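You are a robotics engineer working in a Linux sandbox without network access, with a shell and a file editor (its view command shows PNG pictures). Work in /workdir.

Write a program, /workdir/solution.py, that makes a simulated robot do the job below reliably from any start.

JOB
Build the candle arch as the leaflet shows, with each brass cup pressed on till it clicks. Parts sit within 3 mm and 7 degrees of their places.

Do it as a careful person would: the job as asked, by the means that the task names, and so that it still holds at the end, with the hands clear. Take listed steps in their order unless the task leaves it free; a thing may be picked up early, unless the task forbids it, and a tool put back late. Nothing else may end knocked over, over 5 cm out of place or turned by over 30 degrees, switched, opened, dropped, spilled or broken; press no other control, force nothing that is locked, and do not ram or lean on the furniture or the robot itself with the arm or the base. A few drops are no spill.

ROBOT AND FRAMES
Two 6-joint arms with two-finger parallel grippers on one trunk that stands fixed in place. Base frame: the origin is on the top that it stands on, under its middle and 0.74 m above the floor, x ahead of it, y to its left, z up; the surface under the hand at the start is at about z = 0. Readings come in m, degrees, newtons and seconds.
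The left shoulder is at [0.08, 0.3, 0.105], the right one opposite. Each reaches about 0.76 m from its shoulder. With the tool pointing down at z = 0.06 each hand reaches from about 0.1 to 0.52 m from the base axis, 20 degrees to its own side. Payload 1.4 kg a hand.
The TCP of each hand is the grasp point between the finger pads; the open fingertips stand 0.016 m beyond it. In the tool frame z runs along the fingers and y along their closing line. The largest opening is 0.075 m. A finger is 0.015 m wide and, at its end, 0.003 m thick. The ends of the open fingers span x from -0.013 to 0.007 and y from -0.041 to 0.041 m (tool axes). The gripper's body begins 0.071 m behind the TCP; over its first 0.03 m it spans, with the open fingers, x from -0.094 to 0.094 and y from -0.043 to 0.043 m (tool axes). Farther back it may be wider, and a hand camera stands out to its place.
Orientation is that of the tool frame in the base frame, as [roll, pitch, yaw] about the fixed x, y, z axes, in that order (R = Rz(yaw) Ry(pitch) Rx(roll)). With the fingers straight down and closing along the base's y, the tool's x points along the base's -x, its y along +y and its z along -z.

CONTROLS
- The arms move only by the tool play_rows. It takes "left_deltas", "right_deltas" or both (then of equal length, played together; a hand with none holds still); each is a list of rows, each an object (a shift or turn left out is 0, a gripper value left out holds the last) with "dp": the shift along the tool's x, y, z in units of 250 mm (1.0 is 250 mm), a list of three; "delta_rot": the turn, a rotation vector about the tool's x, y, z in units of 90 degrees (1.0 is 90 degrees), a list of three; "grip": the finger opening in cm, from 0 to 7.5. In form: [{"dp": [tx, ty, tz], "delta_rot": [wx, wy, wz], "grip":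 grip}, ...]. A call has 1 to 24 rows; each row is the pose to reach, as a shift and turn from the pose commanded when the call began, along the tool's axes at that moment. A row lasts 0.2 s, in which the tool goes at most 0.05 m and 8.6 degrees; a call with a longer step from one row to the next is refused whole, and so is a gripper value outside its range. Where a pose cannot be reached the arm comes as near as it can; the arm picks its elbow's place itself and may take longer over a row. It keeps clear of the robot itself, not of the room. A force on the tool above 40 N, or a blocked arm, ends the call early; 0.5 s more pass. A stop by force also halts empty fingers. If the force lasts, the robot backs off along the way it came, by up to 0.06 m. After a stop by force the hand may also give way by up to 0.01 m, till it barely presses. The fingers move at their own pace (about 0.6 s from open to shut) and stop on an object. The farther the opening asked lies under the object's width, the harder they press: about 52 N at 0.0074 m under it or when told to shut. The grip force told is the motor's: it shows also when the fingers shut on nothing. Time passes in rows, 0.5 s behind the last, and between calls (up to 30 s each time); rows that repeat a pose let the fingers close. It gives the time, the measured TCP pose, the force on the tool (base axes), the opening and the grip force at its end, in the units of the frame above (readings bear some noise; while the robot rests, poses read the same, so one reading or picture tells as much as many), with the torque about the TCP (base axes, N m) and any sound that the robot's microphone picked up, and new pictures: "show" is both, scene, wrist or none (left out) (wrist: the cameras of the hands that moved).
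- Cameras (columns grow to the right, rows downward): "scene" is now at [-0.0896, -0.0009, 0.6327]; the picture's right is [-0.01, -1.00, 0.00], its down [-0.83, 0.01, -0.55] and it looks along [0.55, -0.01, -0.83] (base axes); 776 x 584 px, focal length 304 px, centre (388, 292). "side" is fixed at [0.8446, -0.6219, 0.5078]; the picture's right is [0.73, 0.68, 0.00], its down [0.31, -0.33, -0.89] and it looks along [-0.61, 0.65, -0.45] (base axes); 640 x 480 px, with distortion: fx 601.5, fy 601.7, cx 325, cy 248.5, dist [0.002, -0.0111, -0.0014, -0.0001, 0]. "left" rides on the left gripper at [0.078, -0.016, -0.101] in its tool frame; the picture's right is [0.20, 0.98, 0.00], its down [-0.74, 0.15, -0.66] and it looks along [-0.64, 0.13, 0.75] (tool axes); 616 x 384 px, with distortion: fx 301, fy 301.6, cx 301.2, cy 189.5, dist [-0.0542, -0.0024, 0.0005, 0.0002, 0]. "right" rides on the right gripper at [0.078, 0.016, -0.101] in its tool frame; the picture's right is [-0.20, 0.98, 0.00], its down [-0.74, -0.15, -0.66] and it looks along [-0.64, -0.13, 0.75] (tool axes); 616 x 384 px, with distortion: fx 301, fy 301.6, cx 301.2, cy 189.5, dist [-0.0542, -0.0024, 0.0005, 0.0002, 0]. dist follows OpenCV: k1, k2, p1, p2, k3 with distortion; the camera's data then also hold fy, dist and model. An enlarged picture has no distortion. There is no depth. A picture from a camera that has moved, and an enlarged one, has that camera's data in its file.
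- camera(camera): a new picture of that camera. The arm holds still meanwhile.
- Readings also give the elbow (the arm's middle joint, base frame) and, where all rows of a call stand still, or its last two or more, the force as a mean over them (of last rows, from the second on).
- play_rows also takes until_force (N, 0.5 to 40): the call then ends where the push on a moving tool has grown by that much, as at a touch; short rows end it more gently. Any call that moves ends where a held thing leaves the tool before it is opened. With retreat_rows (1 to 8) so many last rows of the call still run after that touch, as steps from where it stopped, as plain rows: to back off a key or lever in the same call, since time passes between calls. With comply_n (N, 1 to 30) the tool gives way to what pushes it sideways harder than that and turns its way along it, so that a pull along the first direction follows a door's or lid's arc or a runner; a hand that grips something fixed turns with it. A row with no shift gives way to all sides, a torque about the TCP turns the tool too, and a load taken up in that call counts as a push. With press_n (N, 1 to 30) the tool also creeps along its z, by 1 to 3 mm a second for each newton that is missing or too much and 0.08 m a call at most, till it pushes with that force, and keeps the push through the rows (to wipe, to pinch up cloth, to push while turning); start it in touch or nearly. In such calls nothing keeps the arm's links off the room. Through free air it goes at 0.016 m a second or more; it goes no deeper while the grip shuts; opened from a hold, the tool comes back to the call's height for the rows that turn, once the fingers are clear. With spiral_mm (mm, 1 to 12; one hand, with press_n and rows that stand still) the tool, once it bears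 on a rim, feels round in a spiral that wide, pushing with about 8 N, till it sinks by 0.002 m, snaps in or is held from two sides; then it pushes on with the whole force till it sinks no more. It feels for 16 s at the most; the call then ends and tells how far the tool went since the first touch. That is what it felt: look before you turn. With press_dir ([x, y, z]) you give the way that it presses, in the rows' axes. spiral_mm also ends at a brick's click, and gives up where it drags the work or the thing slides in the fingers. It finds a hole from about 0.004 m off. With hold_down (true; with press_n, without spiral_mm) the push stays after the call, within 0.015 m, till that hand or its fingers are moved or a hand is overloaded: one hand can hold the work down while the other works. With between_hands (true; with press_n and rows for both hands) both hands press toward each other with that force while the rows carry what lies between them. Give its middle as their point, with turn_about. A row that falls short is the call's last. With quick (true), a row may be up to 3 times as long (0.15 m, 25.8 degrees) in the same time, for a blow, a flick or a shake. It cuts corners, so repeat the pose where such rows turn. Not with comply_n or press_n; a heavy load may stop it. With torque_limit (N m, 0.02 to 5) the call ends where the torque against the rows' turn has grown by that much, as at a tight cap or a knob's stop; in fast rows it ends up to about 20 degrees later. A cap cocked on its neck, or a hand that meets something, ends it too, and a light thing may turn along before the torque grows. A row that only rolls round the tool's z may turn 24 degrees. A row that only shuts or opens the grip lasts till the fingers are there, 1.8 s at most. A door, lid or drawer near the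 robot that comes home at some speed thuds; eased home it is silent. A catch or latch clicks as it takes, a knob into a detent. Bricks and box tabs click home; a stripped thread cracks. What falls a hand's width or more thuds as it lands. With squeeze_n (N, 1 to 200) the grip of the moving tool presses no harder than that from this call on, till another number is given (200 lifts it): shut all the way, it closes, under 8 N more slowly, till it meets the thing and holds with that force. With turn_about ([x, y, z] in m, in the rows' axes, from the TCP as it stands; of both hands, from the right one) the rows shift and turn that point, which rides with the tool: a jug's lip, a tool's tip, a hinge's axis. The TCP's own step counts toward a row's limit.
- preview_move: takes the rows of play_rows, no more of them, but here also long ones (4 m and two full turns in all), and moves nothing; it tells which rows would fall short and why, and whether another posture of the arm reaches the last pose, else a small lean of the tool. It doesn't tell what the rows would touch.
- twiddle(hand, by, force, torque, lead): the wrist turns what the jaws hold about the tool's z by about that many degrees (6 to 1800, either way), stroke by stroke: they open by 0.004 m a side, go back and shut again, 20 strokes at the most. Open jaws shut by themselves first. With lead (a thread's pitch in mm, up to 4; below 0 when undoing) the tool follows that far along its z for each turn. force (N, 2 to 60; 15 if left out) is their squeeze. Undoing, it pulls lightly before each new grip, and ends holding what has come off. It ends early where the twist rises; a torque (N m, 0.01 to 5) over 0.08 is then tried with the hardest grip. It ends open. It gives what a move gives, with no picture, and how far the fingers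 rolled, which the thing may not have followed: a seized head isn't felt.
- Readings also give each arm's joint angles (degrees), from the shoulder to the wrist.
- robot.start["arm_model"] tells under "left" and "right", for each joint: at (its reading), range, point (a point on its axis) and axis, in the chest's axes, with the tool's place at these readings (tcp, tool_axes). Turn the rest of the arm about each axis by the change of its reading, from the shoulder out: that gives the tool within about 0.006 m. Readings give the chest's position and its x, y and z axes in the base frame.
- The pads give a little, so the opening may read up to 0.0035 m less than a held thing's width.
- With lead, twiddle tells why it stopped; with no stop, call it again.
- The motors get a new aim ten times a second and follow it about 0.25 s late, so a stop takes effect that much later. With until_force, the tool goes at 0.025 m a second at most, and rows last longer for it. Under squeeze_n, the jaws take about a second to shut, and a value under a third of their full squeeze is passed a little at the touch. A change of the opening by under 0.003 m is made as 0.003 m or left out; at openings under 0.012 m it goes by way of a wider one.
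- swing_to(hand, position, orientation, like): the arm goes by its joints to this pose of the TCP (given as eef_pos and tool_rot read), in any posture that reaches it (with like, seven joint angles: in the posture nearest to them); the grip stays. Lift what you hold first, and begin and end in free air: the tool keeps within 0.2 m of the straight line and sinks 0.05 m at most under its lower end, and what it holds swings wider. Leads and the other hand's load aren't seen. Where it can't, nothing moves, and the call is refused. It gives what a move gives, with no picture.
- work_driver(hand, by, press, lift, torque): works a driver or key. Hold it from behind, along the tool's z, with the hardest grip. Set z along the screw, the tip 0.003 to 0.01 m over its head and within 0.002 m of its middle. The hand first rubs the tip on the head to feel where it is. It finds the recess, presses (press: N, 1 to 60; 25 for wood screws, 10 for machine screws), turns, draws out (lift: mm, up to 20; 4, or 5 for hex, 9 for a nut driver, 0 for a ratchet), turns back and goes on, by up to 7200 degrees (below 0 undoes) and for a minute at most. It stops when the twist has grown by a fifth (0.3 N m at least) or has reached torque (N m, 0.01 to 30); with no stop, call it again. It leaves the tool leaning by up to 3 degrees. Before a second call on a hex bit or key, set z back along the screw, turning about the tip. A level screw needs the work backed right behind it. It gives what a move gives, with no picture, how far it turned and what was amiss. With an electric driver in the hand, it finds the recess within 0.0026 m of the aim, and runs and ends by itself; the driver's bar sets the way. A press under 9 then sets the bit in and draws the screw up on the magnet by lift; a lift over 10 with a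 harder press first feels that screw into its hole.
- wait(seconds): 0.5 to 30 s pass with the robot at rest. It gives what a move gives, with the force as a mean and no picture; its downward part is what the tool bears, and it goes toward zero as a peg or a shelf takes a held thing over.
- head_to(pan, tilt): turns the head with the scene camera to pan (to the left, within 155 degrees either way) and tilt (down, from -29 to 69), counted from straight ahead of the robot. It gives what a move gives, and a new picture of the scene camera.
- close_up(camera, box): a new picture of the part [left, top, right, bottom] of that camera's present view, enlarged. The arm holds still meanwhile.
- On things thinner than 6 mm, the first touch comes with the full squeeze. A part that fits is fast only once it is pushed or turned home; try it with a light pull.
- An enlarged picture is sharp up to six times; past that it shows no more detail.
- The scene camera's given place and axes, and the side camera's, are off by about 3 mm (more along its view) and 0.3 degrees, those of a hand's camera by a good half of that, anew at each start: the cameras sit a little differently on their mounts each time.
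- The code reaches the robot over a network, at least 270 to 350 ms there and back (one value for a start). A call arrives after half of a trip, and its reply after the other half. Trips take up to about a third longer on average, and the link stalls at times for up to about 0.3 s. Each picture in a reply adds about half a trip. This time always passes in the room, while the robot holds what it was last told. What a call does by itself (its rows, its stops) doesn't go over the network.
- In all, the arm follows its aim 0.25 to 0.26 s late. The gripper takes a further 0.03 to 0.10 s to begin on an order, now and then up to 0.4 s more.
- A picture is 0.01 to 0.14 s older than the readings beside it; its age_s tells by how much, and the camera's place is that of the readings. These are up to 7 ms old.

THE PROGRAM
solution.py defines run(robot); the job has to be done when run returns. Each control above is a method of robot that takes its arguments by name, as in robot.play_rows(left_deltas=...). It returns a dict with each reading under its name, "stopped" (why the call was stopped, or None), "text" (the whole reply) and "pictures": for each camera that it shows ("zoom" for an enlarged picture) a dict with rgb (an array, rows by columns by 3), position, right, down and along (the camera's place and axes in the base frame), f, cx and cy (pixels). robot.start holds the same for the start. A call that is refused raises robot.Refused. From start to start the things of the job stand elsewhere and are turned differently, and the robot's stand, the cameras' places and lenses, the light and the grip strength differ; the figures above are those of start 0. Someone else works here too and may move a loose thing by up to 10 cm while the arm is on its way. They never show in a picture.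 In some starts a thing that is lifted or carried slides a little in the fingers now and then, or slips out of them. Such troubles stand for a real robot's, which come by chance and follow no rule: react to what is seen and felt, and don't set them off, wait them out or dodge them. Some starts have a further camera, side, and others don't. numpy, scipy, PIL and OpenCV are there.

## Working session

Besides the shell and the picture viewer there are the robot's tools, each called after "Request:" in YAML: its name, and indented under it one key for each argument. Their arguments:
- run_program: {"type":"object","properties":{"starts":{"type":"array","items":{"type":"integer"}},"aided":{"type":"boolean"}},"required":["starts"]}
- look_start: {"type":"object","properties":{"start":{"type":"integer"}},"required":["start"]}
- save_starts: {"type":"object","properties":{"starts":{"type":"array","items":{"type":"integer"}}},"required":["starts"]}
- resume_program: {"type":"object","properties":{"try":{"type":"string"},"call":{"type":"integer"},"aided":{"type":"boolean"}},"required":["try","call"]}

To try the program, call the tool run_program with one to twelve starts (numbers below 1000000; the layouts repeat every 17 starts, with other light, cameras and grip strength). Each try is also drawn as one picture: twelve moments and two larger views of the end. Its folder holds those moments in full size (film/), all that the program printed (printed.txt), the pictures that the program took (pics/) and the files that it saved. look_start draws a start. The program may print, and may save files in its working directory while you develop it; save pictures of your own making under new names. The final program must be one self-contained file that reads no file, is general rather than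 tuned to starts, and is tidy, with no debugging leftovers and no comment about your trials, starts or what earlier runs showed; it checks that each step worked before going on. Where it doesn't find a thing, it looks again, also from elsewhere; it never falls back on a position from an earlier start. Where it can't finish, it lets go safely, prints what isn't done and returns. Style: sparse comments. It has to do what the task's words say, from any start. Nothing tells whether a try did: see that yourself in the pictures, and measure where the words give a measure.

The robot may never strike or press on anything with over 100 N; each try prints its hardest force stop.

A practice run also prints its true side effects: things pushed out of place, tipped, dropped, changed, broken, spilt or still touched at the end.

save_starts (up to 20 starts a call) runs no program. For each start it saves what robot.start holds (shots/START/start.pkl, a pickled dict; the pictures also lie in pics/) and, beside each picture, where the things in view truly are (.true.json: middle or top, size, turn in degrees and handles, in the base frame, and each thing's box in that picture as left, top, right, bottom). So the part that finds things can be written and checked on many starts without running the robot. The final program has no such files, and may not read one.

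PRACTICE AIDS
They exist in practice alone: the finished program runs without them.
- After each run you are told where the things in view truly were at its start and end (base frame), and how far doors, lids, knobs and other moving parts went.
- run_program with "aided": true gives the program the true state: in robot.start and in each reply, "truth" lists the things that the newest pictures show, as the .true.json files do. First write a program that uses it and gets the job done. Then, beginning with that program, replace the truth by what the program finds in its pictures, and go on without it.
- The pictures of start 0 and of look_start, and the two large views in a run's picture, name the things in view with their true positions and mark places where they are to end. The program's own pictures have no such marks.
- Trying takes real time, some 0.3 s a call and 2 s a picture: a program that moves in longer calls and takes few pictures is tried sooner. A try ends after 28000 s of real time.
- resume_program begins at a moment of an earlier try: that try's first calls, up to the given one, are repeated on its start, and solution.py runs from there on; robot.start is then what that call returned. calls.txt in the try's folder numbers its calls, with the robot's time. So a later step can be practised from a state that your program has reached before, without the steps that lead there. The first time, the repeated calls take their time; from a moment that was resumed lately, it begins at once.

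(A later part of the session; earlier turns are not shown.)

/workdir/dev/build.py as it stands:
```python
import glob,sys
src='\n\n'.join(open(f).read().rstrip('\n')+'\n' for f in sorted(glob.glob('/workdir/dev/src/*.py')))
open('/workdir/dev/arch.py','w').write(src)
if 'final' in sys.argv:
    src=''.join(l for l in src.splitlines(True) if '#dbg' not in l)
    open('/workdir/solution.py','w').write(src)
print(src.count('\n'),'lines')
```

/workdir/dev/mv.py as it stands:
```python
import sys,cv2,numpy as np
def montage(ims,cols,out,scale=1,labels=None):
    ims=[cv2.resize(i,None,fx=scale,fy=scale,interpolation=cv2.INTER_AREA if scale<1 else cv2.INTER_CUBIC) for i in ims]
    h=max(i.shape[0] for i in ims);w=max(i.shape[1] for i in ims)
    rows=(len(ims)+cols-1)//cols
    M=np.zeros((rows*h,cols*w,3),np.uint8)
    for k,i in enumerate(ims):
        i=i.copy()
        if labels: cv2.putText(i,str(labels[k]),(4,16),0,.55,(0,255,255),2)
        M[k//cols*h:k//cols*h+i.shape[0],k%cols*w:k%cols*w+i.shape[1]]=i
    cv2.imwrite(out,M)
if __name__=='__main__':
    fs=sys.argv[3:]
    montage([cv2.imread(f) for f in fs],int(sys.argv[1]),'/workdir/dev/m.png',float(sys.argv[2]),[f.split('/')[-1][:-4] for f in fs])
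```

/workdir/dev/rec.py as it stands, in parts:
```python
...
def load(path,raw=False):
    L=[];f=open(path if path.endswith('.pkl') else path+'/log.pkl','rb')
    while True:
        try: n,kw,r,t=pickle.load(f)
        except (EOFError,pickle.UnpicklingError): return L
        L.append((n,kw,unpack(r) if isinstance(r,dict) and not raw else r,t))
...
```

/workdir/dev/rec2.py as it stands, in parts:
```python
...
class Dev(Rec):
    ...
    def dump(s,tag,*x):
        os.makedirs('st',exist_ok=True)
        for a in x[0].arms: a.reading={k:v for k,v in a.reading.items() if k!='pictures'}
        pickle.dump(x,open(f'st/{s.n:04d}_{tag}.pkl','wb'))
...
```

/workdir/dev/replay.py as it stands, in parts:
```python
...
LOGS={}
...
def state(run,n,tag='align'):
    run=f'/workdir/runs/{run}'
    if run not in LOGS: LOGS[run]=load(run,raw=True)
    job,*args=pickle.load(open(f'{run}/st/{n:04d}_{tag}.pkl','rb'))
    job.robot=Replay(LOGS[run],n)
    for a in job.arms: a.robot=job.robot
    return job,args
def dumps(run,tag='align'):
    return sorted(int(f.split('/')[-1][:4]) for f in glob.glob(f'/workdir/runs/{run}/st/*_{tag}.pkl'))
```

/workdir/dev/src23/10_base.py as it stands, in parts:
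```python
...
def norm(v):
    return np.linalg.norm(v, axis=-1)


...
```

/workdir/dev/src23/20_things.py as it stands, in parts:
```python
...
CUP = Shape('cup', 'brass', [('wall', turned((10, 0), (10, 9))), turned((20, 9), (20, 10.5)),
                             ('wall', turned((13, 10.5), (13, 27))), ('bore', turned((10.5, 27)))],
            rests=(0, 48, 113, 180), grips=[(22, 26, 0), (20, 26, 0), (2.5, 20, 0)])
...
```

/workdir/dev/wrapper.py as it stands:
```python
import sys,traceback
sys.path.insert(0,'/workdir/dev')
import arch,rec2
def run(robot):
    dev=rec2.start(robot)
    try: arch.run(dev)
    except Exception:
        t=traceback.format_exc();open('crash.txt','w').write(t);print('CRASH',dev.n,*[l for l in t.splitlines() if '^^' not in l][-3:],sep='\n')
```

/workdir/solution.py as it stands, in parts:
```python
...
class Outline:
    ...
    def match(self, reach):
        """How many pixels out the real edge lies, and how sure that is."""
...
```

View /workdir/dev/m.png

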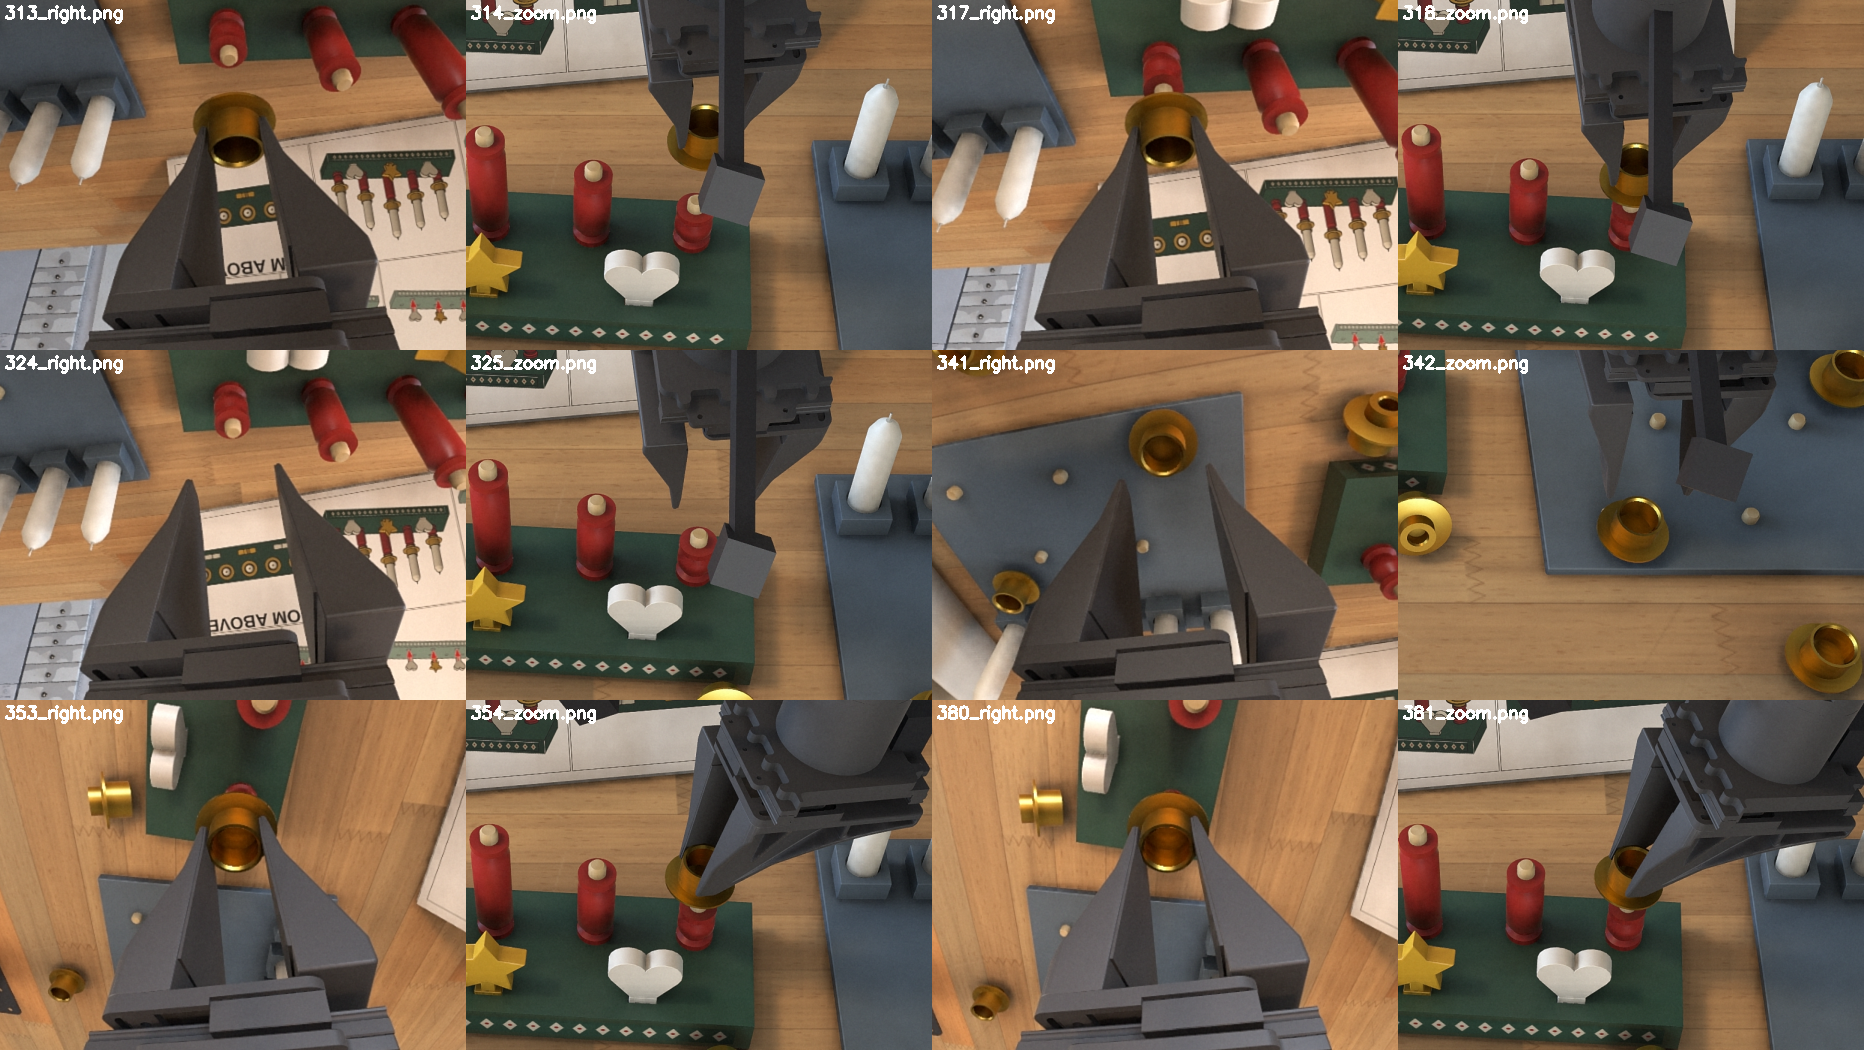

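```bash
cd /workdir/dev; export OMP_NUM_THREADS=1 OPENBLAS_NUM_THREADS=1; cat calls.py; cat rec.py | head -40; python3 - <<'E'
from tools import *
L=load('../runs/032_start187')
for n in (372,380,388,396,402,409):
    name,kw,r=L[n-1][:3]
    rows=kw.get('right_deltas') or kw.get('left_deltas')
    print(n,name,len(rows),kw.get('until_force'),r['stopped'])
E
```

```text
from tools import *
def show(run,a,b):
    L=load('/workdir/runs/'+run,raw=True);prev={}
    for i in range(a,b+1):
        n,k,r,t=L[i]
        if not isinstance(r,dict): print(i,n,r);continue
        if n!='play_rows': print(i,n,k);continue
        h='left' if 'left_deltas' in k else 'right';side=1 if h=='left' else -1;rows=k[h+'_deltas']
        pose=frame(Rotation.from_euler('xyz',r[h+'_tool_rot'],degrees=True).as_matrix(),np.array(r[h+'_eef_pos'])*1000)
        print(i,h,len(rows),'d',(pose[:3,:3]@np.array(rows[-1]['dp'])*250).round(1),'tcp',point(pose).round(1),'q',(solve(inverse(shift(60,300*side))@pose)/DEG).round(1),'F',r[h+'_wrist_force'],'gap',r[h+'_finger_gap'],k.get('until_force',''),(r['stopped'] or '')[:60],r.get('heard',''),[l for l in r['text'].splitlines() if 'short' in l or 'reach' in l][:1])
if __name__=='__main__': show(sys.argv[1],int(sys.argv[2]),int(sys.argv[3]))
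import pickle,cv2,numpy as np,time
def pack(r):
    r=dict(r);P={}
    for k,p in r.get('pictures',{}).items():
        p=dict(p);p['rgb']=cv2.imencode('.png',p['rgb'],[cv2.IMWRITE_PNG_COMPRESSION,1])[1];P[k]=p
    r['pictures']=P;return r
def unpack(r):
    r=dict(r);r['pictures']={k:dict(p,rgb=cv2.imdecode(p['rgb'],1)) for k,p in r['pictures'].items()};return r
class Rec:
    def __init__(s,robot):
        s._r=robot;s.start=robot.start;s.Refused=robot.Refused;s.f=open('log.pkl','wb');s.tag='';s.n=0
        s.put('start',{},robot.start)
    def put(s,n,kw,r): pickle.dump((n,kw,pack(r) if isinstance(r,dict) else r,s.tag),s.f);s.f.flush()
    def __getattr__(s,n):
        def call(**kw):
            s.n+=1
            try: r=getattr(s._r,n)(**kw)
            except s.Refused as e:
                s.put(n,kw,str(e));raise
            s.put(n,kw,r);return r
        return call
def load(path,raw=False):
    L=[];f=open(path if path.endswith('.pkl') else path+'/log.pkl','rb')
    while True:
        try: n,kw,r,t=pickle.load(f)
        except (EOFError,pickle.UnpicklingError): return L
        L.append((n,kw,unpack(r) if isinstance(r,dict) and not raw else r,t))
class Dev(Rec):
    k=0
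    def snap(s,view,fit):
        from tools import overlay
        s.k+=1
        im=overlay(view,fit.scene,2);cv2.imwrite(f'fit{s.k:03d}_c{s.n}.jpg',im,[cv2.IMWRITE_JPEG_QUALITY,90]);print(f'    [fit{s.k:03d} call {s.n}]')
372 play_rows 1 None None
380 play_rows 1 None None
388 play_rows 1 None None
396 play_rows 1 None None
402 play_rows 1 None None
409 play_rows 1 None None
```

```bash
cd /workdir/dev; export OMP_NUM_THREADS=1 OPENBLAS_NUM_THREADS=1; python3 - <<'E'
from tools import *
L=load('../runs/032_start187',raw=True)
for n in (372,380,388,396,402,409):
    name,kw,r=L[n][:3]
    rows=kw.get('right_deltas') or kw.get('left_deltas')
    print(n,name,len(rows),kw.get('until_force'),r['stopped'])
import glob,re
for run in sorted(glob.glob('../runs/032_*')):
    L=load(run,raw=True)
    for l in open(run+'/dbg.txt'):
        m=re.match(r'c(\d+)   lowered 2 \S+ True \[(.*?)\]',l)
        if m: print(run[-3:],m[1],m[2],L[int(m[1])][2]['stopped'][:40])
E
cp wrapper.py ../solution.py; python3 build.py
```

```text
372 play_rows 8 3.5 stopped in row 8 (right hand): the force on the tool changed by as much as was asked; the commanded pose now lies on the row's line, as far along as the tool got
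380 play_rows 8 4.2 stopped in row 7 (right hand): the force on the tool changed by as much as was asked; the commanded pose now lies on the row's line, as far along as the tool got
388 play_rows 8 4.9 stopped in row 8 (right hand): the force on the tool changed by as much as was asked; the commanded pose now lies on the row's line, as far along as the tool got
396 play_rows 9 5.6 stopped in row 4 (right hand): the force on the tool changed by as much as was asked; the commanded pose now lies on the row's line, as far along as the tool got
402 play_rows 9 6.3 stopped in row 9 (right hand): the force on the tool changed by as much as was asked; the commanded pose now lies on the row's line, as far along as the tool got
409 play_rows 9 7.0 stopped in row 6 (right hand): the force on the tool changed by as much as was asked; the commanded pose now lies on the row's line, as far along as the tool got
187 372 -0.9  1.2  4.7 stopped in row 8 (right hand): the force
187 380 -1.1  0.9  5.  stopped in row 7 (right hand): the force
187 388 0.2 2.6 4.6 stopped in row 8 (right hand): the force
187 396  0.2 -0.4  9.9 stopped in row 4 (right hand): the force
187 402 -0.8  1.3  4.4 stopped in row 9 (right hand): the force
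187 409  0.4 -0.4 10.4 stopped in row 6 (right hand): the force
187 451 -1.1 -0.4  3.9 stopped in row 8 (right hand): the force
188 433 -0.1  0.   1.7 stopped in row 9 (right hand): the force
193 328 -0.1  0.2  8.6 stopped in row 3 (right hand): the force
193 410 -0.4  2.1  3.  stopped in row 9 (right hand): the force
193 447 -3.2  0.4  8.1 stopped in row 8 (right hand): the force
196 280  0.4 -1.   4.1 stopped in row 8 (right hand): the force
197 330 -0.3 -0.7  8.3 stopped in row 5 (right hand): the force
197 337 0.  0.6 5.4 stopped in row 7 (right hand): the force
197 387 -0.8 -1.   2.3 stopped in row 8 (right hand): the force
1736 lines
```

Request:
run_program:
  starts: [209,219,218,207,226,236]
  aided: true

```text
start 209: the program ran to its end; ended at 1006 s after 554 calls; force stops 0; side effects: none; picture: runs/035_start209/film.png
truly, at the start (base frame, m): candle arch foot middle [0.341, 0.042, 0.014], turned -94.0 degrees; short column middle [0.395, 0.23, 0.035], turned 19.0 degrees; medium column middle [0.437, 0.433, 0.047], turned 41.0 degrees; tall column middle [0.34, 0.345, 0.06], turned -90.0 degrees; medium column middle [0.411, 0.345, 0.047], turned -170.0 degrees; short column middle [0.228, 0.47, 0.027], turned 173.0 degrees; wooden heart middle [0.272, 0.425, 0.034], turned -90.0 degrees; wooden star middle [0.272, 0.345, 0.039], turned -90.0 degrees; wooden heart middle [0.272, 0.265, 0.034], turned -90.0 degrees; arch candle middle [0.41, -0.189, 0.052], turned -90.0 degrees; arch candle middle [0.41, -0.237, 0.052], turned -90.0 degrees; arch candle middle [0.41, -0.285, 0.052], turned -90.0 degrees; arch candle middle [0.41, -0.333, 0.052], turned -90.0 degrees; arch candle middle [0.41, -0.381, 0.052], turned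 -90.0 degrees; brass candle cup middle [0.324, -0.168, 0.022], turned -148.0 degrees; brass candle cup middle [0.181, -0.306, 0.014], turned 130.0 degrees
truly, at the end (base frame, m): candle arch foot middle [0.341, 0.042, 0.014], turned -94.0 degrees; short column middle [0.35, -0.079, 0.039], turned -17.0 degrees; medium column middle [0.354, -0.019, 0.051], turned -1.0 degrees; tall column middle [0.358, 0.041, 0.064], turned -114.0 degrees; medium column middle [0.362, 0.101, 0.051], turned -179.0 degrees; short column middle [0.366, 0.16, 0.039], turned 106.0 degrees; wooden heart middle [0.32, 0.134, 0.04], turned 86.0 degrees; wooden star middle [0.314, 0.043, 0.045], turned 86.0 degrees; wooden heart middle [0.308, -0.046, 0.04], turned -94.0 degrees; arch candle middle [0.366, 0.16, 0.113], turned -56.0 degrees; arch candle middle [0.362, 0.101, 0.138], turned -55.0 degrees; arch candle middle [0.351, -0.078, 0.113], turned -83.0 degrees; arch candle middle [0.355, -0.019, 0.138], turned -54.0 degrees; arch candle middle [0.358, 0.041, 0.163], turned 17.0 degrees; brass candle cup middle [0.366, 0.16, 0.072], turned -87.0 degrees; brass candle cup middle [0.354, -0.019, 0.097], turned 89.0 degrees
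c554 The candle arch is built.

start 219: the program ran to its end; ended at 934 s after 563 calls; force stops 0; side effects: none; picture: runs/035_start219/film.png
truly, at the start (base frame, m): candle arch foot middle [0.293, -0.167, 0.014], turned -74.0 degrees; short column middle [0.456, 0.274, 0.027], turned -54.0 degrees; medium column middle [0.389, 0.092, 0.047], turned 124.0 degrees; tall column middle [0.34, 0.145, 0.06], turned -90.0 degrees; medium column middle [0.413, 0.235, 0.047], turned 130.0 degrees; short column middle [0.226, 0.262, 0.027], turned -47.0 degrees; wooden heart middle [0.272, 0.225, 0.034], turned -90.0 degrees; wooden star middle [0.272, 0.145, 0.039], turned -90.0 degrees; wooden heart middle [0.272, 0.065, 0.034], turned -90.0 degrees; arch candle middle [0.414, -0.39, 0.052], turned -90.0 degrees; arch candle middle [0.413, -0.438, 0.052], turned -90.0 degrees; arch candle middle [0.413, -0.486, 0.052], turned -90.0 degrees; arch candle middle [0.413, -0.534, 0.052], turned -90.0 degrees; arch candle middle [0.413, -0.582, 0.052], turned -90.0 degrees; brass candle cup middle [0.253, -0.395, 0.022], turned -157.0 degrees; brass candle cup middle [0.261, -0.468, 0.022], turned -60.0 degrees
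truly, at the end (base frame, m): candle arch foot middle [0.293, -0.167, 0.014], turned -74.0 degrees; short column middle [0.343, -0.278, 0.039], turned -114.0 degrees; medium column middle [0.326, -0.219, 0.051], turned 89.0 degrees; tall column middle [0.309, -0.162, 0.064], turned -124.0 degrees; medium column middle [0.292, -0.105, 0.051], turned 98.0 degrees; short column middle [0.276, -0.047, 0.039], turned -24.0 degrees; wooden heart middle [0.292, -0.261, 0.04], turned 106.0 degrees; wooden star middle [0.267, -0.174, 0.045], turned -74.0 degrees; wooden heart middle [0.242, -0.088, 0.04], turned -74.0 degrees; arch candle middle [0.276, -0.047, 0.113], turned -66.0 degrees; arch candle middle [0.343, -0.278, 0.113], turned -74.0 degrees; arch candle middle [0.292, -0.105, 0.138], turned 7.0 degrees; arch candle middle [0.326, -0.219, 0.138], turned -74.0 degrees; arch candle middle [0.31, -0.162, 0.163], turned 6.0 degrees; brass candle cup middle [0.276, -0.047, 0.072], turned -115.0 degrees; brass candle cup middle [0.292, -0.105, 0.097], turned -6.0 degrees
c563 The candle arch is built.

start 218: the program ran to its end; ended at 1137 s after 626 calls; force stops 0; side effects: none; picture: runs/035_start218/film.png
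truly, at the start (base frame, m): candle arch foot middle [0.3, 0.129, 0.014], turned -9.0 degrees; short column middle [0.368, 0.299, 0.035], turned 155.0 degrees; medium column middle [0.484, 0.438, 0.011], turned 89.0 degrees; tall column middle [0.34, 0.345, 0.06], turned -90.0 degrees; medium column middle [0.309, 0.422, 0.047], turned 11.0 degrees; short column middle [0.374, 0.232, 0.035], turned -72.0 degrees; wooden heart middle [0.272, 0.425, 0.034], turned -90.0 degrees; wooden star middle [0.272, 0.345, 0.039], turned -90.0 degrees; wooden heart middle [0.272, 0.265, 0.034], turned -90.0 degrees; arch candle middle [0.41, -0.189, 0.052], turned -90.0 degrees; arch candle middle [0.41, -0.237, 0.052], turned -90.0 degrees; arch candle middle [0.41, -0.285, 0.052], turned -90.0 degrees; arch candle middle [0.41, -0.333, 0.052], turned -90.0 degrees; arch candle middle [0.41, -0.381, 0.052], turned -90.0 degrees; brass candle cup middle [0.242, -0.181, 0.022], turned 86.0 degrees; brass candle cup middle [0.236, -0.28, 0.022], turned -66.0 degrees
truly, at the end (base frame, m): candle arch foot middle [0.3, 0.129, 0.014], turned -9.0 degrees; short column middle [0.185, 0.165, 0.039], turned 150.0 degrees; medium column middle [0.362, 0.137, 0.051], turned 114.0 degrees; tall column middle [0.303, 0.146, 0.064], turned -111.0 degrees; medium column middle [0.243, 0.156, 0.051], turned -10.0 degrees; short column middle [0.422, 0.127, 0.039], turned -87.0 degrees; wooden heart middle [0.385, 0.088, 0.04], turned 171.0 degrees; wooden star middle [0.296, 0.102, 0.045], turned 171.0 degrees; wooden heart middle [0.207, 0.116, 0.04], turned 171.0 degrees; arch candle middle [0.185, 0.165, 0.113], turned -59.0 degrees; arch candle middle [0.422, 0.127, 0.113],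 turned -60.0 degrees; arch candle middle [0.363, 0.137, 0.138], turned -37.0 degrees; arch candle middle [0.243, 0.156, 0.138], turned 0.0 degrees; arch candle middle [0.303, 0.146, 0.163], turned -10.0 degrees; brass candle cup middle [0.185, 0.165, 0.072], turned 104.0 degrees; brass candle cup middle [0.243, 0.156, 0.097], turned -37.0 degrees
c626 The candle arch is built.

start 207: the program ran to its end; ended at 1137 s after 625 calls; force stops 0; side effects: none; picture: runs/035_start207/film.png
truly, at the start (base frame, m): candle arch foot middle [0.293, 0.02, 0.014], turned 178.0 degrees; short column middle [0.387, 0.346, 0.035], turned -168.0 degrees; medium column middle [0.423, 0.445, 0.047], turned -69.0 degrees; tall column middle [0.34, 0.345, 0.06], turned -90.0 degrees; medium column middle [0.246, 0.215, 0.039], turned -106.0 degrees; short column middle [0.313, 0.447, 0.035], turned 31.0 degrees; wooden heart middle [0.272, 0.425, 0.034], turned -90.0 degrees; wooden star middle [0.272, 0.345, 0.039], turned -90.0 degrees; wooden heart middle [0.272, 0.265, 0.034], turned -90.0 degrees; arch candle middle [0.41, -0.189, 0.052], turned -90.0 degrees; arch candle middle [0.41, -0.237, 0.052], turned -90.0 degrees; arch candle middle [0.41, -0.285, 0.052], turned -90.0 degrees; arch candle middle [0.41, -0.333, 0.052], turned -90.0 degrees; arch candle middle [0.41, -0.381, 0.052], turned -90.0 degrees; brass candle cup middle [0.236, -0.191, 0.022], turned -54.0 degrees; brass candle cup middle [0.214, -0.357, 0.014], turned 114.0 degrees
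truly, at the end (base frame, m): candle arch foot middle [0.293, 0.02, 0.014], turned 178.0 degrees; short column middle [0.172, 0.007, 0.039], turned 171.0 degrees; medium column middle [0.233, 0.005, 0.051], turned -111.0 degrees; tall column middle [0.293, 0.003, 0.064], turned -123.0 degrees; medium column middle [0.353, 0.001, 0.051], turned -147.0 degrees; short column middle [0.413, -0.001, 0.039], turned -22.0 degrees; wooden heart middle [0.384, 0.043, 0.04], turned 178.0 degrees; wooden star middle [0.294, 0.046, 0.045], turned 178.0 degrees; wooden heart middle [0.204, 0.05, 0.04], turned 178.0 degrees; arch candle middle [0.172, 0.007, 0.113], turned -32.0 degrees; arch candle middle [0.413, -0.001, 0.113], turned -64.0 degrees; arch candle middle [0.353, 0.001, 0.138], turned -52.0 degrees; arch candle middle [0.232, 0.005, 0.138], turned 8.0 degrees; arch candle middle [0.292, 0.003, 0.163], turned 27.0 degrees; brass candle cup middle [0.353, 0.001, 0.097], turned -75.0 degrees; brass candle cup middle [0.172, 0.007, 0.072], turned 89.0 degrees
c117 Trying again, since the heart does not sit right.
c625 The candle arch is built.

start 226: the program ran to its end; ended at 978 s after 560 calls; force stops 0; side effects: none; picture: runs/035_start226/film.png
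truly, at the start (base frame, m): candle arch foot middle [0.341, 0.042, 0.014], turned -94.0 degrees; short column middle [0.395, 0.23, 0.035], turned 19.0 degrees; medium column middle [0.437, 0.433, 0.047], turned 41.0 degrees; tall column middle [0.34, 0.345, 0.06], turned -90.0 degrees; medium column middle [0.411, 0.345, 0.047], turned -170.0 degrees; short column middle [0.228, 0.47, 0.027], turned 173.0 degrees; wooden heart middle [0.272, 0.425, 0.034], turned -90.0 degrees; wooden star middle [0.272, 0.345, 0.039], turned -90.0 degrees; wooden heart middle [0.272, 0.265, 0.034], turned -90.0 degrees; arch candle middle [0.41, -0.189, 0.052], turned -90.0 degrees; arch candle middle [0.41, -0.237, 0.052], turned -90.0 degrees; arch candle middle [0.41, -0.285, 0.052], turned -90.0 degrees; arch candle middle [0.41, -0.333, 0.052], turned -90.0 degrees; arch candle middle [0.41, -0.381, 0.052], turned -90.0 degrees; brass candle cup middle [0.324, -0.168, 0.022], turned -148.0 degrees; brass candle cup middle [0.181, -0.306, 0.014], turned 130.0 degrees
truly, at the end (base frame, m): candle arch foot middle [0.341, 0.042, 0.014], turned -94.0 degrees; short column middle [0.351, -0.079, 0.039], turned -17.0 degrees; medium column middle [0.355, -0.019, 0.051], turned 6.0 degrees; tall column middle [0.358, 0.041, 0.064], turned -119.0 degrees; medium column middle [0.362, 0.101, 0.051], turned -178.0 degrees; short column middle [0.366, 0.161, 0.039], turned 108.0 degrees; wooden heart middle [0.32, 0.134, 0.04], turned 86.0 degrees; wooden star middle [0.314, 0.044, 0.045], turned 86.0 degrees; wooden heart middle [0.309, -0.046, 0.04], turned -94.0 degrees; arch candle middle [0.366, 0.16, 0.113], turned -54.0 degrees; arch candle middle [0.362, 0.101, 0.138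], turned -53.0 degrees; arch candle middle [0.351, -0.079, 0.113], turned -85.0 degrees; arch candle middle [0.355, -0.019, 0.138], turned -54.0 degrees; arch candle middle [0.359, 0.04, 0.163], turned 15.0 degrees; brass candle cup middle [0.366, 0.161, 0.072], turned -147.0 degrees; brass candle cup middle [0.355, -0.019, 0.097], turned 87.0 degrees
c560 The candle arch is built.

start 236: the program ran to its end; ended at 1021 s after 588 calls; force stops 0; side effects: none; picture: runs/035_start236/film.png
truly, at the start (base frame, m): candle arch foot middle [0.293, -0.167, 0.014], turned -74.0 degrees; short column middle [0.456, 0.274, 0.027], turned -54.0 degrees; medium column middle [0.389, 0.092, 0.047], turned 124.0 degrees; tall column middle [0.34, 0.145, 0.06], turned -90.0 degrees; medium column middle [0.413, 0.235, 0.047], turned 130.0 degrees; short column middle [0.226, 0.262, 0.027], turned -47.0 degrees; wooden heart middle [0.272, 0.225, 0.034], turned -90.0 degrees; wooden star middle [0.272, 0.145, 0.039], turned -90.0 degrees; wooden heart middle [0.272, 0.065, 0.034], turned -90.0 degrees; arch candle middle [0.414, -0.39, 0.052], turned -90.0 degrees; arch candle middle [0.413, -0.438, 0.052], turned -90.0 degrees; arch candle middle [0.413, -0.486, 0.052], turned -90.0 degrees; arch candle middle [0.413, -0.534, 0.052], turned -90.0 degrees; arch candle middle [0.413, -0.582, 0.052], turned -90.0 degrees; brass candle cup middle [0.253, -0.395, 0.022], turned -157.0 degrees; brass candle cup middle [0.261, -0.468, 0.022], turned -60.0 degrees
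truly, at the end (base frame, m): candle arch foot middle [0.293, -0.167, 0.014], turned -74.0 degrees; short column middle [0.343, -0.277, 0.039], turned -117.0 degrees; medium column middle [0.326, -0.22, 0.051], turned 94.0 degrees; tall column middle [0.309, -0.162, 0.064], turned -134.0 degrees; medium column middle [0.292, -0.104, 0.051], turned 90.0 degrees; short column middle [0.276, -0.047, 0.039], turned -18.0 degrees; wooden heart middle [0.292, -0.261, 0.04], turned 106.0 degrees; wooden star middle [0.267, -0.174, 0.045], turned -74.0 degrees; wooden heart middle [0.241, -0.088, 0.04], turned -74.0 degrees; arch candle middle [0.276, -0.047, 0.113], turned -63.0 degrees; arch candle middle [0.343, -0.277, 0.113], turned -83.0 degrees; arch candle middle [0.293, -0.105, 0.138], turned -63.0 degrees; arch candle middle [0.326, -0.22, 0.138], turned -74.0 degrees; arch candle middle [0.309, -0.161, 0.163], turned -43.0 degrees; brass candle cup middle [0.292, -0.104, 0.097], turned -117.0 degrees; brass candle cup middle [0.326, -0.22, 0.097], turned -5.0 degrees
c588 The candle arch is built.
```

```bash
cd /workdir; for r in runs/035_*; do echo $r; grep -B1 -E "lowered 1 " $r/dbg.txt | grep -v "^--" | cut -c1-66 | paste - - | awk '{$2="";print}' | cut -c1-140; done; grep -B6 "Trying" runs/035_start207/dbg.txt | cut -c1-200
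```

```text
runs/035_start207
c287  [-0.7 0.3 10.7] [-1.1 -0.6 -0.9] c288 lowered 1 3.5 False [-0.8 0.6 1.6] [ 0.4 -0.2 0.2]
c329  [-0.2 0.6 9.5] [-0.8 -1.6 -1.3] c330 lowered 1 3.5 True [-0.7 0.4 3.2] [-0.2 -0.3 0.3]
c376  [ 0.1 -0.5 10.7] [0.9 0.7 0.3] c377 lowered 1 3.5 False [ 0.1 -0.1 4.1] [0.8 0.1 0.5]
c378  1 3.5 True [ 0.2 -0.2 3.5] [0.9 0.7 0.6] c423 above [ 0.5 -0. 10.3] [1.1 1.3 0. ]
c424  1 3.5 True [-0.3 0.6 2.9] [-0.7 -0.3 0.8] c465 above [-0.5 0.1 10.2] [-0.3 -0.6 -0.4]
c466  1 3.5 False [-0.5 -1.6 2.1] [0.7 0.4 1.5]
runs/035_start209
c250  [ 0.1 -0.2 10. ] [1. 0. 0.] c251 lowered 1 3.5 False [ 0.4 -0.6 0.8] [-0.6 0.3 0.6]
c288  [ 0.4 -0.3 9.2] [-0.5 -0.3 -0.3] c289 lowered 1 3.5 True [-0.9 0.2 3.4] [ 0.6 -1. 3. ]
c326  [-0.3 -0. 9.8] [ 0.6 -0.3 0.7] c327 lowered 1 3.5 False [0.2 1.3 1.4] [-0.1 0. 1.3]
c368  [ 0.2 0.4 10.2] [-1.3 -1.2 -0.1] c369 lowered 1 3.5 True [-0.4 -0.3 3.2] [-0.5 -0.1 1. ]
c405  [-0.3 0.2 9.7] [ 0.9 0.4 -0.7] c406 lowered 1 3.5 False [ 0.5 -0.7 1. ] [ 0.4 -0.1 0.6]
runs/035_start218
c286  [-0.3 -0.5 10.6] [ 0. -1.1 0.2] c287 lowered 1 3.5 False [ 0.9 -0.2 1.5] [0.1 0.5 0.4]
c328  [-0.4 -0.1 9.4] [ 0.9 -0.1 -0.9] c329 lowered 1 3.5 False [-0.5 0. 2.9] [0.4 0.1 1. ]
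c367  [-0.3 -0.5 11. ] [ 0.9 0.2 -1.2] c368 lowered 1 3.5 True [ 0.5 -1.7 2. ] [ 0.2 -0.5 -0.3]
c411  [ 0.4 0.4 11. ] [1.9 0.4 0.8] c412 lowered 1 3.5 True [-1. 2.1 3.1] [-1.5 -2.4 -1.5]
c459  [-0.1 -0.5 9.7] [ 0. -1.2 -0.8] c460 lowered 1 3.5 False [ 0. -0.3 2.4] [-0.2 0.8 0.7]
runs/035_start219
c262  [ 0.7 -0.5 9.8] [-1.5 -0.8 -1.2] c263 lowered 1 3.5 True [ 0.9 -0.6 6.8] [-0.8 -0.6 -0.7]
c269  [-0.4 -0.2 10.8] [0. 0.7 0.2] c270 lowered 1 4.2 True [ 0.5 -0.1 6.6] [-0.3 0.3 0.7]
c276  [-0.2 1.4 10.2] [-1. 0.1 0.2] c277 lowered 1 4.9 False [0.4 2. 0.8] [ 0.8 -0.2 2.1]
c311  [0.2 0.6 9.8] [-2. -0.3 -0.3] c312 lowered 1 3.5 True [0.7 0.7 3.2] [1.3 0.6 2. ]
c346  [0.6 0.3 9.4] [-0.7 0. -0.7] c347 lowered 1 3.5 True [0.1 1.8 3.2] [ 0.2 -0.3 1.9]
c381  [ 0.5 -0. 10.6] [1.2 0.2 0.3] c382 lowered 1 3.5 True [0.4 1.8 4.3] [-0.1 -0.7 0.3]
c416  [ 0.2 -0.6 10. ] [ 0.8 -0.2 0.3] c417 lowered 1 3.5 True [-0.6 1.4 4.1] [0.6 0. 0.7]
runs/035_start226
c260  [-0. -0.4 9.8] [-0.2 0.2 0.6] c261 lowered 1 3.5 False [1.5 0.3 1.5] [0.1 0.6 0.2]
c297  [-0.1 0.3 10.8] [-2.7 -0.5 -1.8] c298 lowered 1 3.5 False [0.7 1.1 0.8] [0.4 0.4 0.5]
c338  [-0.4 0.5 10.9] [ 1.9 -1.6 1.1] c339 lowered 1 3.5 False [-0.5 -0.1 1.7] [-0.8 0.7 1.2]
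c376  [-0.4 -0.3 9.3] [-0.5 -0.8 -1.6] c377 lowered 1 3.5 False [-0.2 -0.4 2.2] [ 0.2 -0.8 2.6]
c413  [-0.1 0.6 9.4] [-0.3 -0.6 -0.9] c414 lowered 1 3.5 False [-0.2 -0.5 1.7] [0.8 0.2 0.7]
runs/035_start236
c286  [ 0.3 -0.2 10.3] [ 0.6 0.7 -0.8] c287 lowered 1 3.5 False [ 0.4 -0.6 1.5] [0.2 0.5 2.1]
c320  [0.2 0.6 9.4] [-1.3 0.5 -0.3] c321 lowered 1 3.5 True [0.4 1.9 3. ] [ 0.9 -0.4 1.5]
c354  [0.4 0.3 9. ] [-1.3 -1.1 -1.4] c355 lowered 1 3.5 True [-0.3 1. 5.5] [0. 0.6 1.2]
c391  [ 0.2 0. 10.5] [ 0.5 1.2 -0.1] c392 lowered 1 3.5 True [-0.3 0.7 2.1] [-1. -0.7 -0.4]
c428  [0.5 0.1 9.4] [-0.2 -0.6 1. ] c429 lowered 1 3.5 True [0.3 0.3 7.5] [-0.9 -0.9 0.6]
c435  [ 0. -0. 9.5] [-0.8 0.2 -0.9] c436 lowered 1 4.2 True [-0.8 0.9 9. ] [-0.5 -1.2 -1. ]
c443  [ 0.9 2. 10.1] [-0.6 -1. -2.1] c444 lowered 1 4.9 True [1.6 2.4 3.2] [0.7 0.4 1.9]
c110   above [ 0.3  0.2 17.1] [ 0.7 -0.7  0.4]
c111   lowered 7 5 False [-0.6 -0.1  6.8] [ 0.8 -1.3  1.4]
c112   lowered -4 7 False [-0.   0.2 -2.1] [-0.2  0.1  3.5]
c117   near 0.95 [-0.   4.2 -0.5  4.5 -0.4  1.1] far 0.86 [-2.5  4.6 -5.   4.4  5.   1. ]
c117     [fit c117] true-est [-0.1 -2.6  0.8] tilt 0 est 4
c117   left [0.94, 0.0] 0.0 [ 0.1  2.8 -0.7  3.8 -0.4  0.6] foot [-0.3 -1.5]
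c117 Trying again, since the heart does not sit right.
```

```bash
cd /workdir; awk '$1>="c251" && $1<="c283" && length($1)==4' runs/035_start219/dbg.txt | cut -c1-200; echo; awk '$1>="c420" && $1<="c450" && length($1)==4' runs/035_start236/dbg.txt | cut -c1-200
```

```text
c253   gap 24.5 miss [ 0.1  0.2 -0.4] force [-1.6  0.  -0.2]
c257   near 0.64 [ 1.2 -0.3  0.5 -0.2 -6.1  0. ] far 0.55 [-3.7  0.9  8.6  0.1 16.4  0. ]
c257     [fit c257] true-est [ 0.1  0.7 -0.2] tilt 1 est 6
c257 aim cup share [[0.64, 0.69], [0.85, 0.87], [0.84, 0.79]] hold [ 1.2 -0.3  0.6 -0.1 -5.6  0. ] foot [-1.5  0.1] at [ 2.4  4.5 40.6] q [50. 14. -4. 71. -7. 32.]
c260   near 0.64 [ 0.6 -0.1 -0.7 -0.3 -0.9  0. ] far 0.58 [ 0.3  0.6  0.7  0.1 21.9  0. ]
c260     [fit c260] true-est [-0.6  0.2  1.1] tilt 5 est 2
c260 aim cup share [[0.68, 0.64], [0.67, 0.85], [0.79, 0.79]] hold [ 0.5 -0.1 -0.6 -0.2 -0.6  0. ] foot [-0.4  0. ] at [ 0.2  1.  15.4] q [48. 17. -2. 70. -4. 32.]
c262   above [ 0.7 -0.5  9.8] [-1.5 -0.8 -1.2]
c263   lowered 1 3.5 True [ 0.9 -0.6  6.8] [-0.8 -0.6 -0.7]
c267   near 0.68 [ 0.1 -0.   0.4 -0.3 -1.2  0. ] far 0.61 [0.3 0.2 0.8 0.1 7.9 0. ]
c267     [fit c267] true-est [-1.8  0.1  0.6] tilt 7 est 1
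c267 aim cup share [[0.65, 0.73], [0.7, 0.83], [0.75, 0.76]] hold [ 0.4 -0.  -0.  -0.2 -0.7  0. ] foot [-0.6  0.4] at [ 0.6  0.9 15.9] q [48. 18. -4. 71. -2. 31.]
c269   above [-0.4 -0.2 10.8] [0.  0.7 0.2]
c270   lowered 1 4.2 True [ 0.5 -0.1  6.6] [-0.3  0.3  0.7]
c274   near 0.68 [-0.1 -0.2  0.  -0.2 -0.3  0. ] far 0.59 [-0.   0.2  0.9  0.2  9.1  0. ]
c274     [fit c274] true-est [-0.8  0.2  0.7] tilt 7 est 0
c274 aim cup share [[0.63, 0.62], [0.75, 0.87], [0.71, 0.77]] hold [ 0.  -0.2 -0.1 -0.2  0.   0. ] foot [0. 0.] at [-0.5 -1.3 15.8] q [48. 19. -4. 72. -2. 31.]
c276   above [-0.2  1.4 10.2] [-1.   0.1  0.2]
c277   lowered 1 4.9 False [0.4 2.  0.8] [ 0.8 -0.2  2.1]
c282   near 0.64 [ 1.1 -0.8  0.5 -0.2 -2.7  0. ] far 0.64 [ 1.7 -0.9  0.4 -0.8 -4.   0. ]
c282     [fit c282] true-est [0.1 0.3 0.1] tilt 0 est 3
c282   left [0.69, 0.59] 0.0 [ 1.2 -0.3  0.4 -0.  -2.6  0. ] foot [-0.2 -0.3]

c422   near 0.61 [ 0.2 -0.5 -0.7 -0.2 -1.9  0. ] far 0.5 [-0.5 -0.3  0.4  0.2  2.3  0. ]
c422     [fit c422] 
c422 aim cup share [[0.62, 0.64], [0.82, 0.84], [0.79, 0.85]] hold [ 0.1 -0.4 -0.8 -0.2 -1.7  0. ] foot [ 0.2 -0.1] at [ 0.  -1.9 40.8] q [ 31.  -2.   3.  75. -11.  34.]
c426   near 0.66 [-0.7  0.1  1.  -0.1 -1.9  0. ] far 0.61 [ 0.8 -0.2 -0.9 -0.3 -0.4  0. ]
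c426     [fit c426] 
c426 aim cup share [[0.62, 0.67], [0.75, 0.85], [0.71, 0.79]] hold [-1.   0.1  1.5 -0.1 -2.5  0. ] foot [-0.4  0.2] at [ 0.9  0.3 16.7] q [ 31.  -2.   8.  70. -10.  33.]
c428   above [0.5 0.1 9.4] [-0.2 -0.6  1. ]
c429   lowered 1 3.5 True [0.3 0.3 7.5] [-0.9 -0.9  0.6]
c433   near 0.63 [-0.9  0.3  1.  -0.4 -1.7  0. ] far 0.61 [ 1.4 -0.2 -1.8 -0.1  1.9  0. ]
c433     [fit c433] 
c433 aim cup share [[0.65, 0.54], [0.74, 0.87], [0.64, 0.86]] hold [-0.8  0.3  0.9 -0.3 -2.   0. ] foot [-0.1 -0.3] at [-1.4 -0.2 18.1] q [30.  0.  6. 72. -7. 33.]
c435   above [ 0.  -0.   9.5] [-0.8  0.2 -0.9]
c436   lowered 1 4.2 True [-0.8  0.9  9. ] [-0.5 -1.2 -1. ]
c440   near 0.64 [-0.4  0.1  0.4 -0.3 -0.3  0. ] far 0.6 [-0.4  0.2  0.7 -0.3  3.6  0. ]
c440     [fit c440] 
c440 aim cup share [[0.62, 0.59], [0.75, 0.85], [0.62, 0.81]] hold [-0.3  0.1  0.3 -0.3 -0.3  0. ] foot [-0.2  0.5] at [ 0.9 -0.1 15.8] q [29.  2.  5. 73. -6. 32.]
c443   above [ 0.9  2.  10.1] [-0.6 -1.  -2.1]
c444   lowered 1 4.9 True [1.6 2.4 3.2] [0.7 0.4 1.9]
c449   near 0.64 [ 0.8 -0.5  0.9 -0.6 -1.5  0. ] far 0.64 [ 1.  -0.6  0.9 -0.9 -1.9  0. ]
c449     [fit c449] 
c449   left [0.66, 0.56] 0.0 [ 0.6 -0.2  0.7 -0.2 -1.3  0. ] foot [-0.4  0.3]
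```

```bash
cd /workdir; cat dev/replay.py; sed -n 1,200p dev/tools.py; for r in runs/032_* runs/035_*; do grep -B1 "aim cup" $r/dbg.txt | grep true-est | awk -v r=${r: -3} '{printf "%s %s t%s e%s | ", r,$1,$(NF-2),$NF} END {print ""}'; done
```

```text
# state(run,n): the job as dumped before call n+1, with a robot that replays the logged replies from there on
from tools import *
import pickle,rec,rec2
LOGS={}
class Replay:
    class Refused(Exception): pass
    def __init__(s,L,n): s.L,s.n=L,n
    def __getattr__(s,name):
        if name=='snap' or name.startswith('__'): raise AttributeError
        def call(**kw):
            s.n+=1;n,k,r,t=s.L[s.n];assert n==name,(n,name,s.n);r=rec.unpack(r);s.truth=r.get('truth');return r
        return call
def state(run,n,tag='align'):
    run=f'/workdir/runs/{run}'
    if run not in LOGS: LOGS[run]=load(run,raw=True)
    job,*args=pickle.load(open(f'{run}/st/{n:04d}_{tag}.pkl','rb'))
    job.robot=Replay(LOGS[run],n)
    for a in job.arms: a.robot=job.robot
    return job,args
def dumps(run,tag='align'):
    return sorted(int(f.split('/')[-1][:4]) for f in glob.glob(f'/workdir/runs/{run}/st/*_{tag}.pkl'))
import sys,glob,time;sys.path.insert(0,'/workdir/dev')
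import numpy as np,cv2,json
import arch as A
from arch import *
from rec import load
from mv import montage
np.set_printoptions(precision=2,suppress=True,linewidth=190)
K6=np.array([1,1,1,DEG,DEG,DEG])
NAMES={'candle arch foot':FOOT,'short column':SHORT,'medium column':MEDIUM,'tall column':TALL,'wooden heart':HEART,'wooden star':STAR,'arch candle':CANDLE,'brass candle cup':CUP}
def truths(L):
    T={}
    for n,k,r,t in L:
        if isinstance(r,dict):
            for x in r.get('truth',[]): T[x['name'],tuple(x['centre'])]=x
    return list(T.values())
def overlay(view,things,scale=1):
    d=Drawing(view,things);im=view.rgb[...,::-1].copy()
    if scale!=1: im=cv2.resize(im,None,fx=scale,fy=scale,interpolation=cv2.INTER_CUBIC)
    key={};lab=np.array([key.setdefault((id(p[1]),p[2]),len(key)) for p in d.pieces]+[-1])
    idx=np.full(im.shape[:2],-1,np.int16)
    for k,p in enumerate(d.pieces): cv2.fillConvexPoly(idx,(((p[4]+.5)*scale-.5)*16).astype(np.int32),k,shift=4)
    lab=lab[idx];e=(lab!=np.roll(lab,-1,0))|(lab!=np.roll(lab,-1,1));im[e]=(255,255,0);return im
import copyreg
SHAPES={s.name:s for s in [FOOT,WOOD_TRAY,CANDLE_TRAY,LEAFLET,BASKET,POLE,PLINTH,UPPER_ARM,PALM,FOREARM,WRIST,*KIT]}
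SHAPES.update({f'camera{k}':v for k,v in CAMERAS.items()});SHAPES['camera']=CAMERAS[1].__class__('camera','robot',[block(62,0,72,72,-84,-124)])
SHAPES.update({f'finger{k}':v for k,v in FINGERS.items()})
def get_shape(n): return SHAPES[n]
copyreg.pickle(Shape,lambda s:(get_shape,([k for k,v in SHAPES.items() if v is s][0],)))
def crops(views,things,at,size=45,px=200,plain=False):
    out=[]
    for v in views:
        u=v.project([at])[0];r=size*v.f/norm(point(v.pose)-at);k=px/(2*r)
        M=np.array([[k,0,px/2-k*u[0]],[0,k,px/2-k*u[1]]])
        im=cv2.warpAffine(v.rgb[...,::-1],M,(px,px),flags=cv2.INTER_CUBIC)
        if not plain:
            d=Drawing(v,things);key={};lab=np.array([key.setdefault((id(p[1]),p[2]),len(key)) for p in d.pieces]+[-1]);idx=np.full((px,px),-1,np.int16)
            for j,p in enumerate(d.pieces): cv2.fillConvexPoly(idx,((p[4]*k+M[:,2])*16).clip(-1e6,1e6).astype(np.int32),j,shift=4)
            lab=lab[idx];im[(lab!=np.roll(lab,-1,0))|(lab!=np.roll(lab,-1,1))]=(255,255,0)
        out.append(im)
    return out
187 c245 t1 e1 | 187 c249 t2 e1 | 187 c446 t0 e3 | 187 c449 t3 e1 | 187 c456 t3 e1 | 
188 c301 t1 e1 | 188 c305 t1 e2 | 188 c426 t1 e1 | 188 c429 t0 e0 | 
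193 c321 t1 e5 | 193 c325 t5 e1 | 193 c332 t5 e1 | 193 c403 t1 e2 | 193 c407 t3 e1 | 
196 c235 t4 e3 | 196 c238 t2 e1 | 196 c360 t0 e2 | 196 c363 t2 e1 | 
197 c322 t2 e8 | 197 c326 t8 e2 | 197 c334 t9 e1 | 197 c341 t10 e7 | 197 c423 t2 e3 | 197 c426 t2 e1 | 
203 c263 t2 e1 | 203 c267 t2 e1 | 203 c383 t1 e0 | 203 c387 t1 e0 | 
207 c321 t1 e7 | 207 c326 t7 e2 | 207 c367 t1 e2 | 207 c371 t3 e1 | 
209 c245 t1 e1 | 209 c248 t1 e0 | 209 c360 t2 e1 | 209 c364 t4 e1 | 
218 c281 t0 e4 | 218 c285 t2 e1 | 218 c360 t1 e0 | 218 c364 t1 e0 | 
219 c257 t1 e6 | 219 c260 t5 e2 | 219 c267 t7 e1 | 219 c274 t7 e0 | 219 c342 t2 e1 | 219 c345 t3 e4 | 
226 c253 t0 e1 | 226 c257 t1 e1 | 226 c372 t1 e2 | 226 c375 t4 e0 | 
236 c350 t4 e2 | 236 c353 t6 e1 | 236 c386 t1 e0 | 236 c390 t0 e0 | 
```

View /workdir/runs/035_start219/fit_c257.jpg

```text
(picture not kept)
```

```bash
cd /workdir/dev; export OMP_NUM_THREADS=1 OPENBLAS_NUM_THREADS=1; for r in ../runs/02[5-9]_* ../runs/03*; do [ -d $r/st ] && echo -n "${r##*/}:$(ls $r/st | wc -l) "; done; echo
cat > cupset.py <<'E'
# all aligns with a held cup whose truth is known
from replay import *
def cases(runs):
    for run in runs:
        for n in dumps(run):
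            try: job,args=state(run,n)
            except Exception as e: print(run,'bad',e);break
            arm=args[0]
            if len(args)<3 or args[2] is None or args[2].shape is not CUP: continue
            L=job.robot.L
            if n+2>=len(L): continue
            T=(L[n+1][2].get('truth') or [])+(L[n+2][2].get('truth') or [])
            F=[t for t in T if 'foot' in t['name']]
            C=[t for t in T if 'cup' in t['name'] and norm(np.array(t['centre'])*1000-args[2].middle)<15]
            if F and C: yield run,n,args[2] is arm.load,C[0],F[0],T
if __name__=='__main__':
    runs=[r.split('/')[-1] for p in sys.argv[1:] for r in sorted(glob.glob(f'/workdir/runs/{p}*'))]
    out=[]
    for run in runs:
        out+=list(cases([run]));LOGS.clear()
    pickle.dump(out,open('cupset.pkl','wb'));print(len(out),sum(c[2] for c in out));print(out[0][3],out[0][4])
E
python3 cupset.py 025 026 027 028 029 032 035
```

```text
032_start187:91 032_start188:84 032_start193:83 032_start196:80 032_start197:86 032_start203:79 035_start207:81 035_start209:79 035_start218:82 035_start219:81 035_start226:79 035_start236:82 
54 6
{'name': 'brass candle cup', 'centre': [0.279, -0.194, 0.022], 'size': [0.04, 0.039, 0.027], 'yaw': -93.0, 'tilt': 0, 'foot_top_z': [0.008, 0.035]} {'name': 'candle arch foot', 'centre': [0.35, 0.021, 0.014], 'size': [0.31, 0.09, 0.028], 'yaw': -85.0, 'tilt': 0, 'foot_top_z': [0.0, 0.028]}
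```

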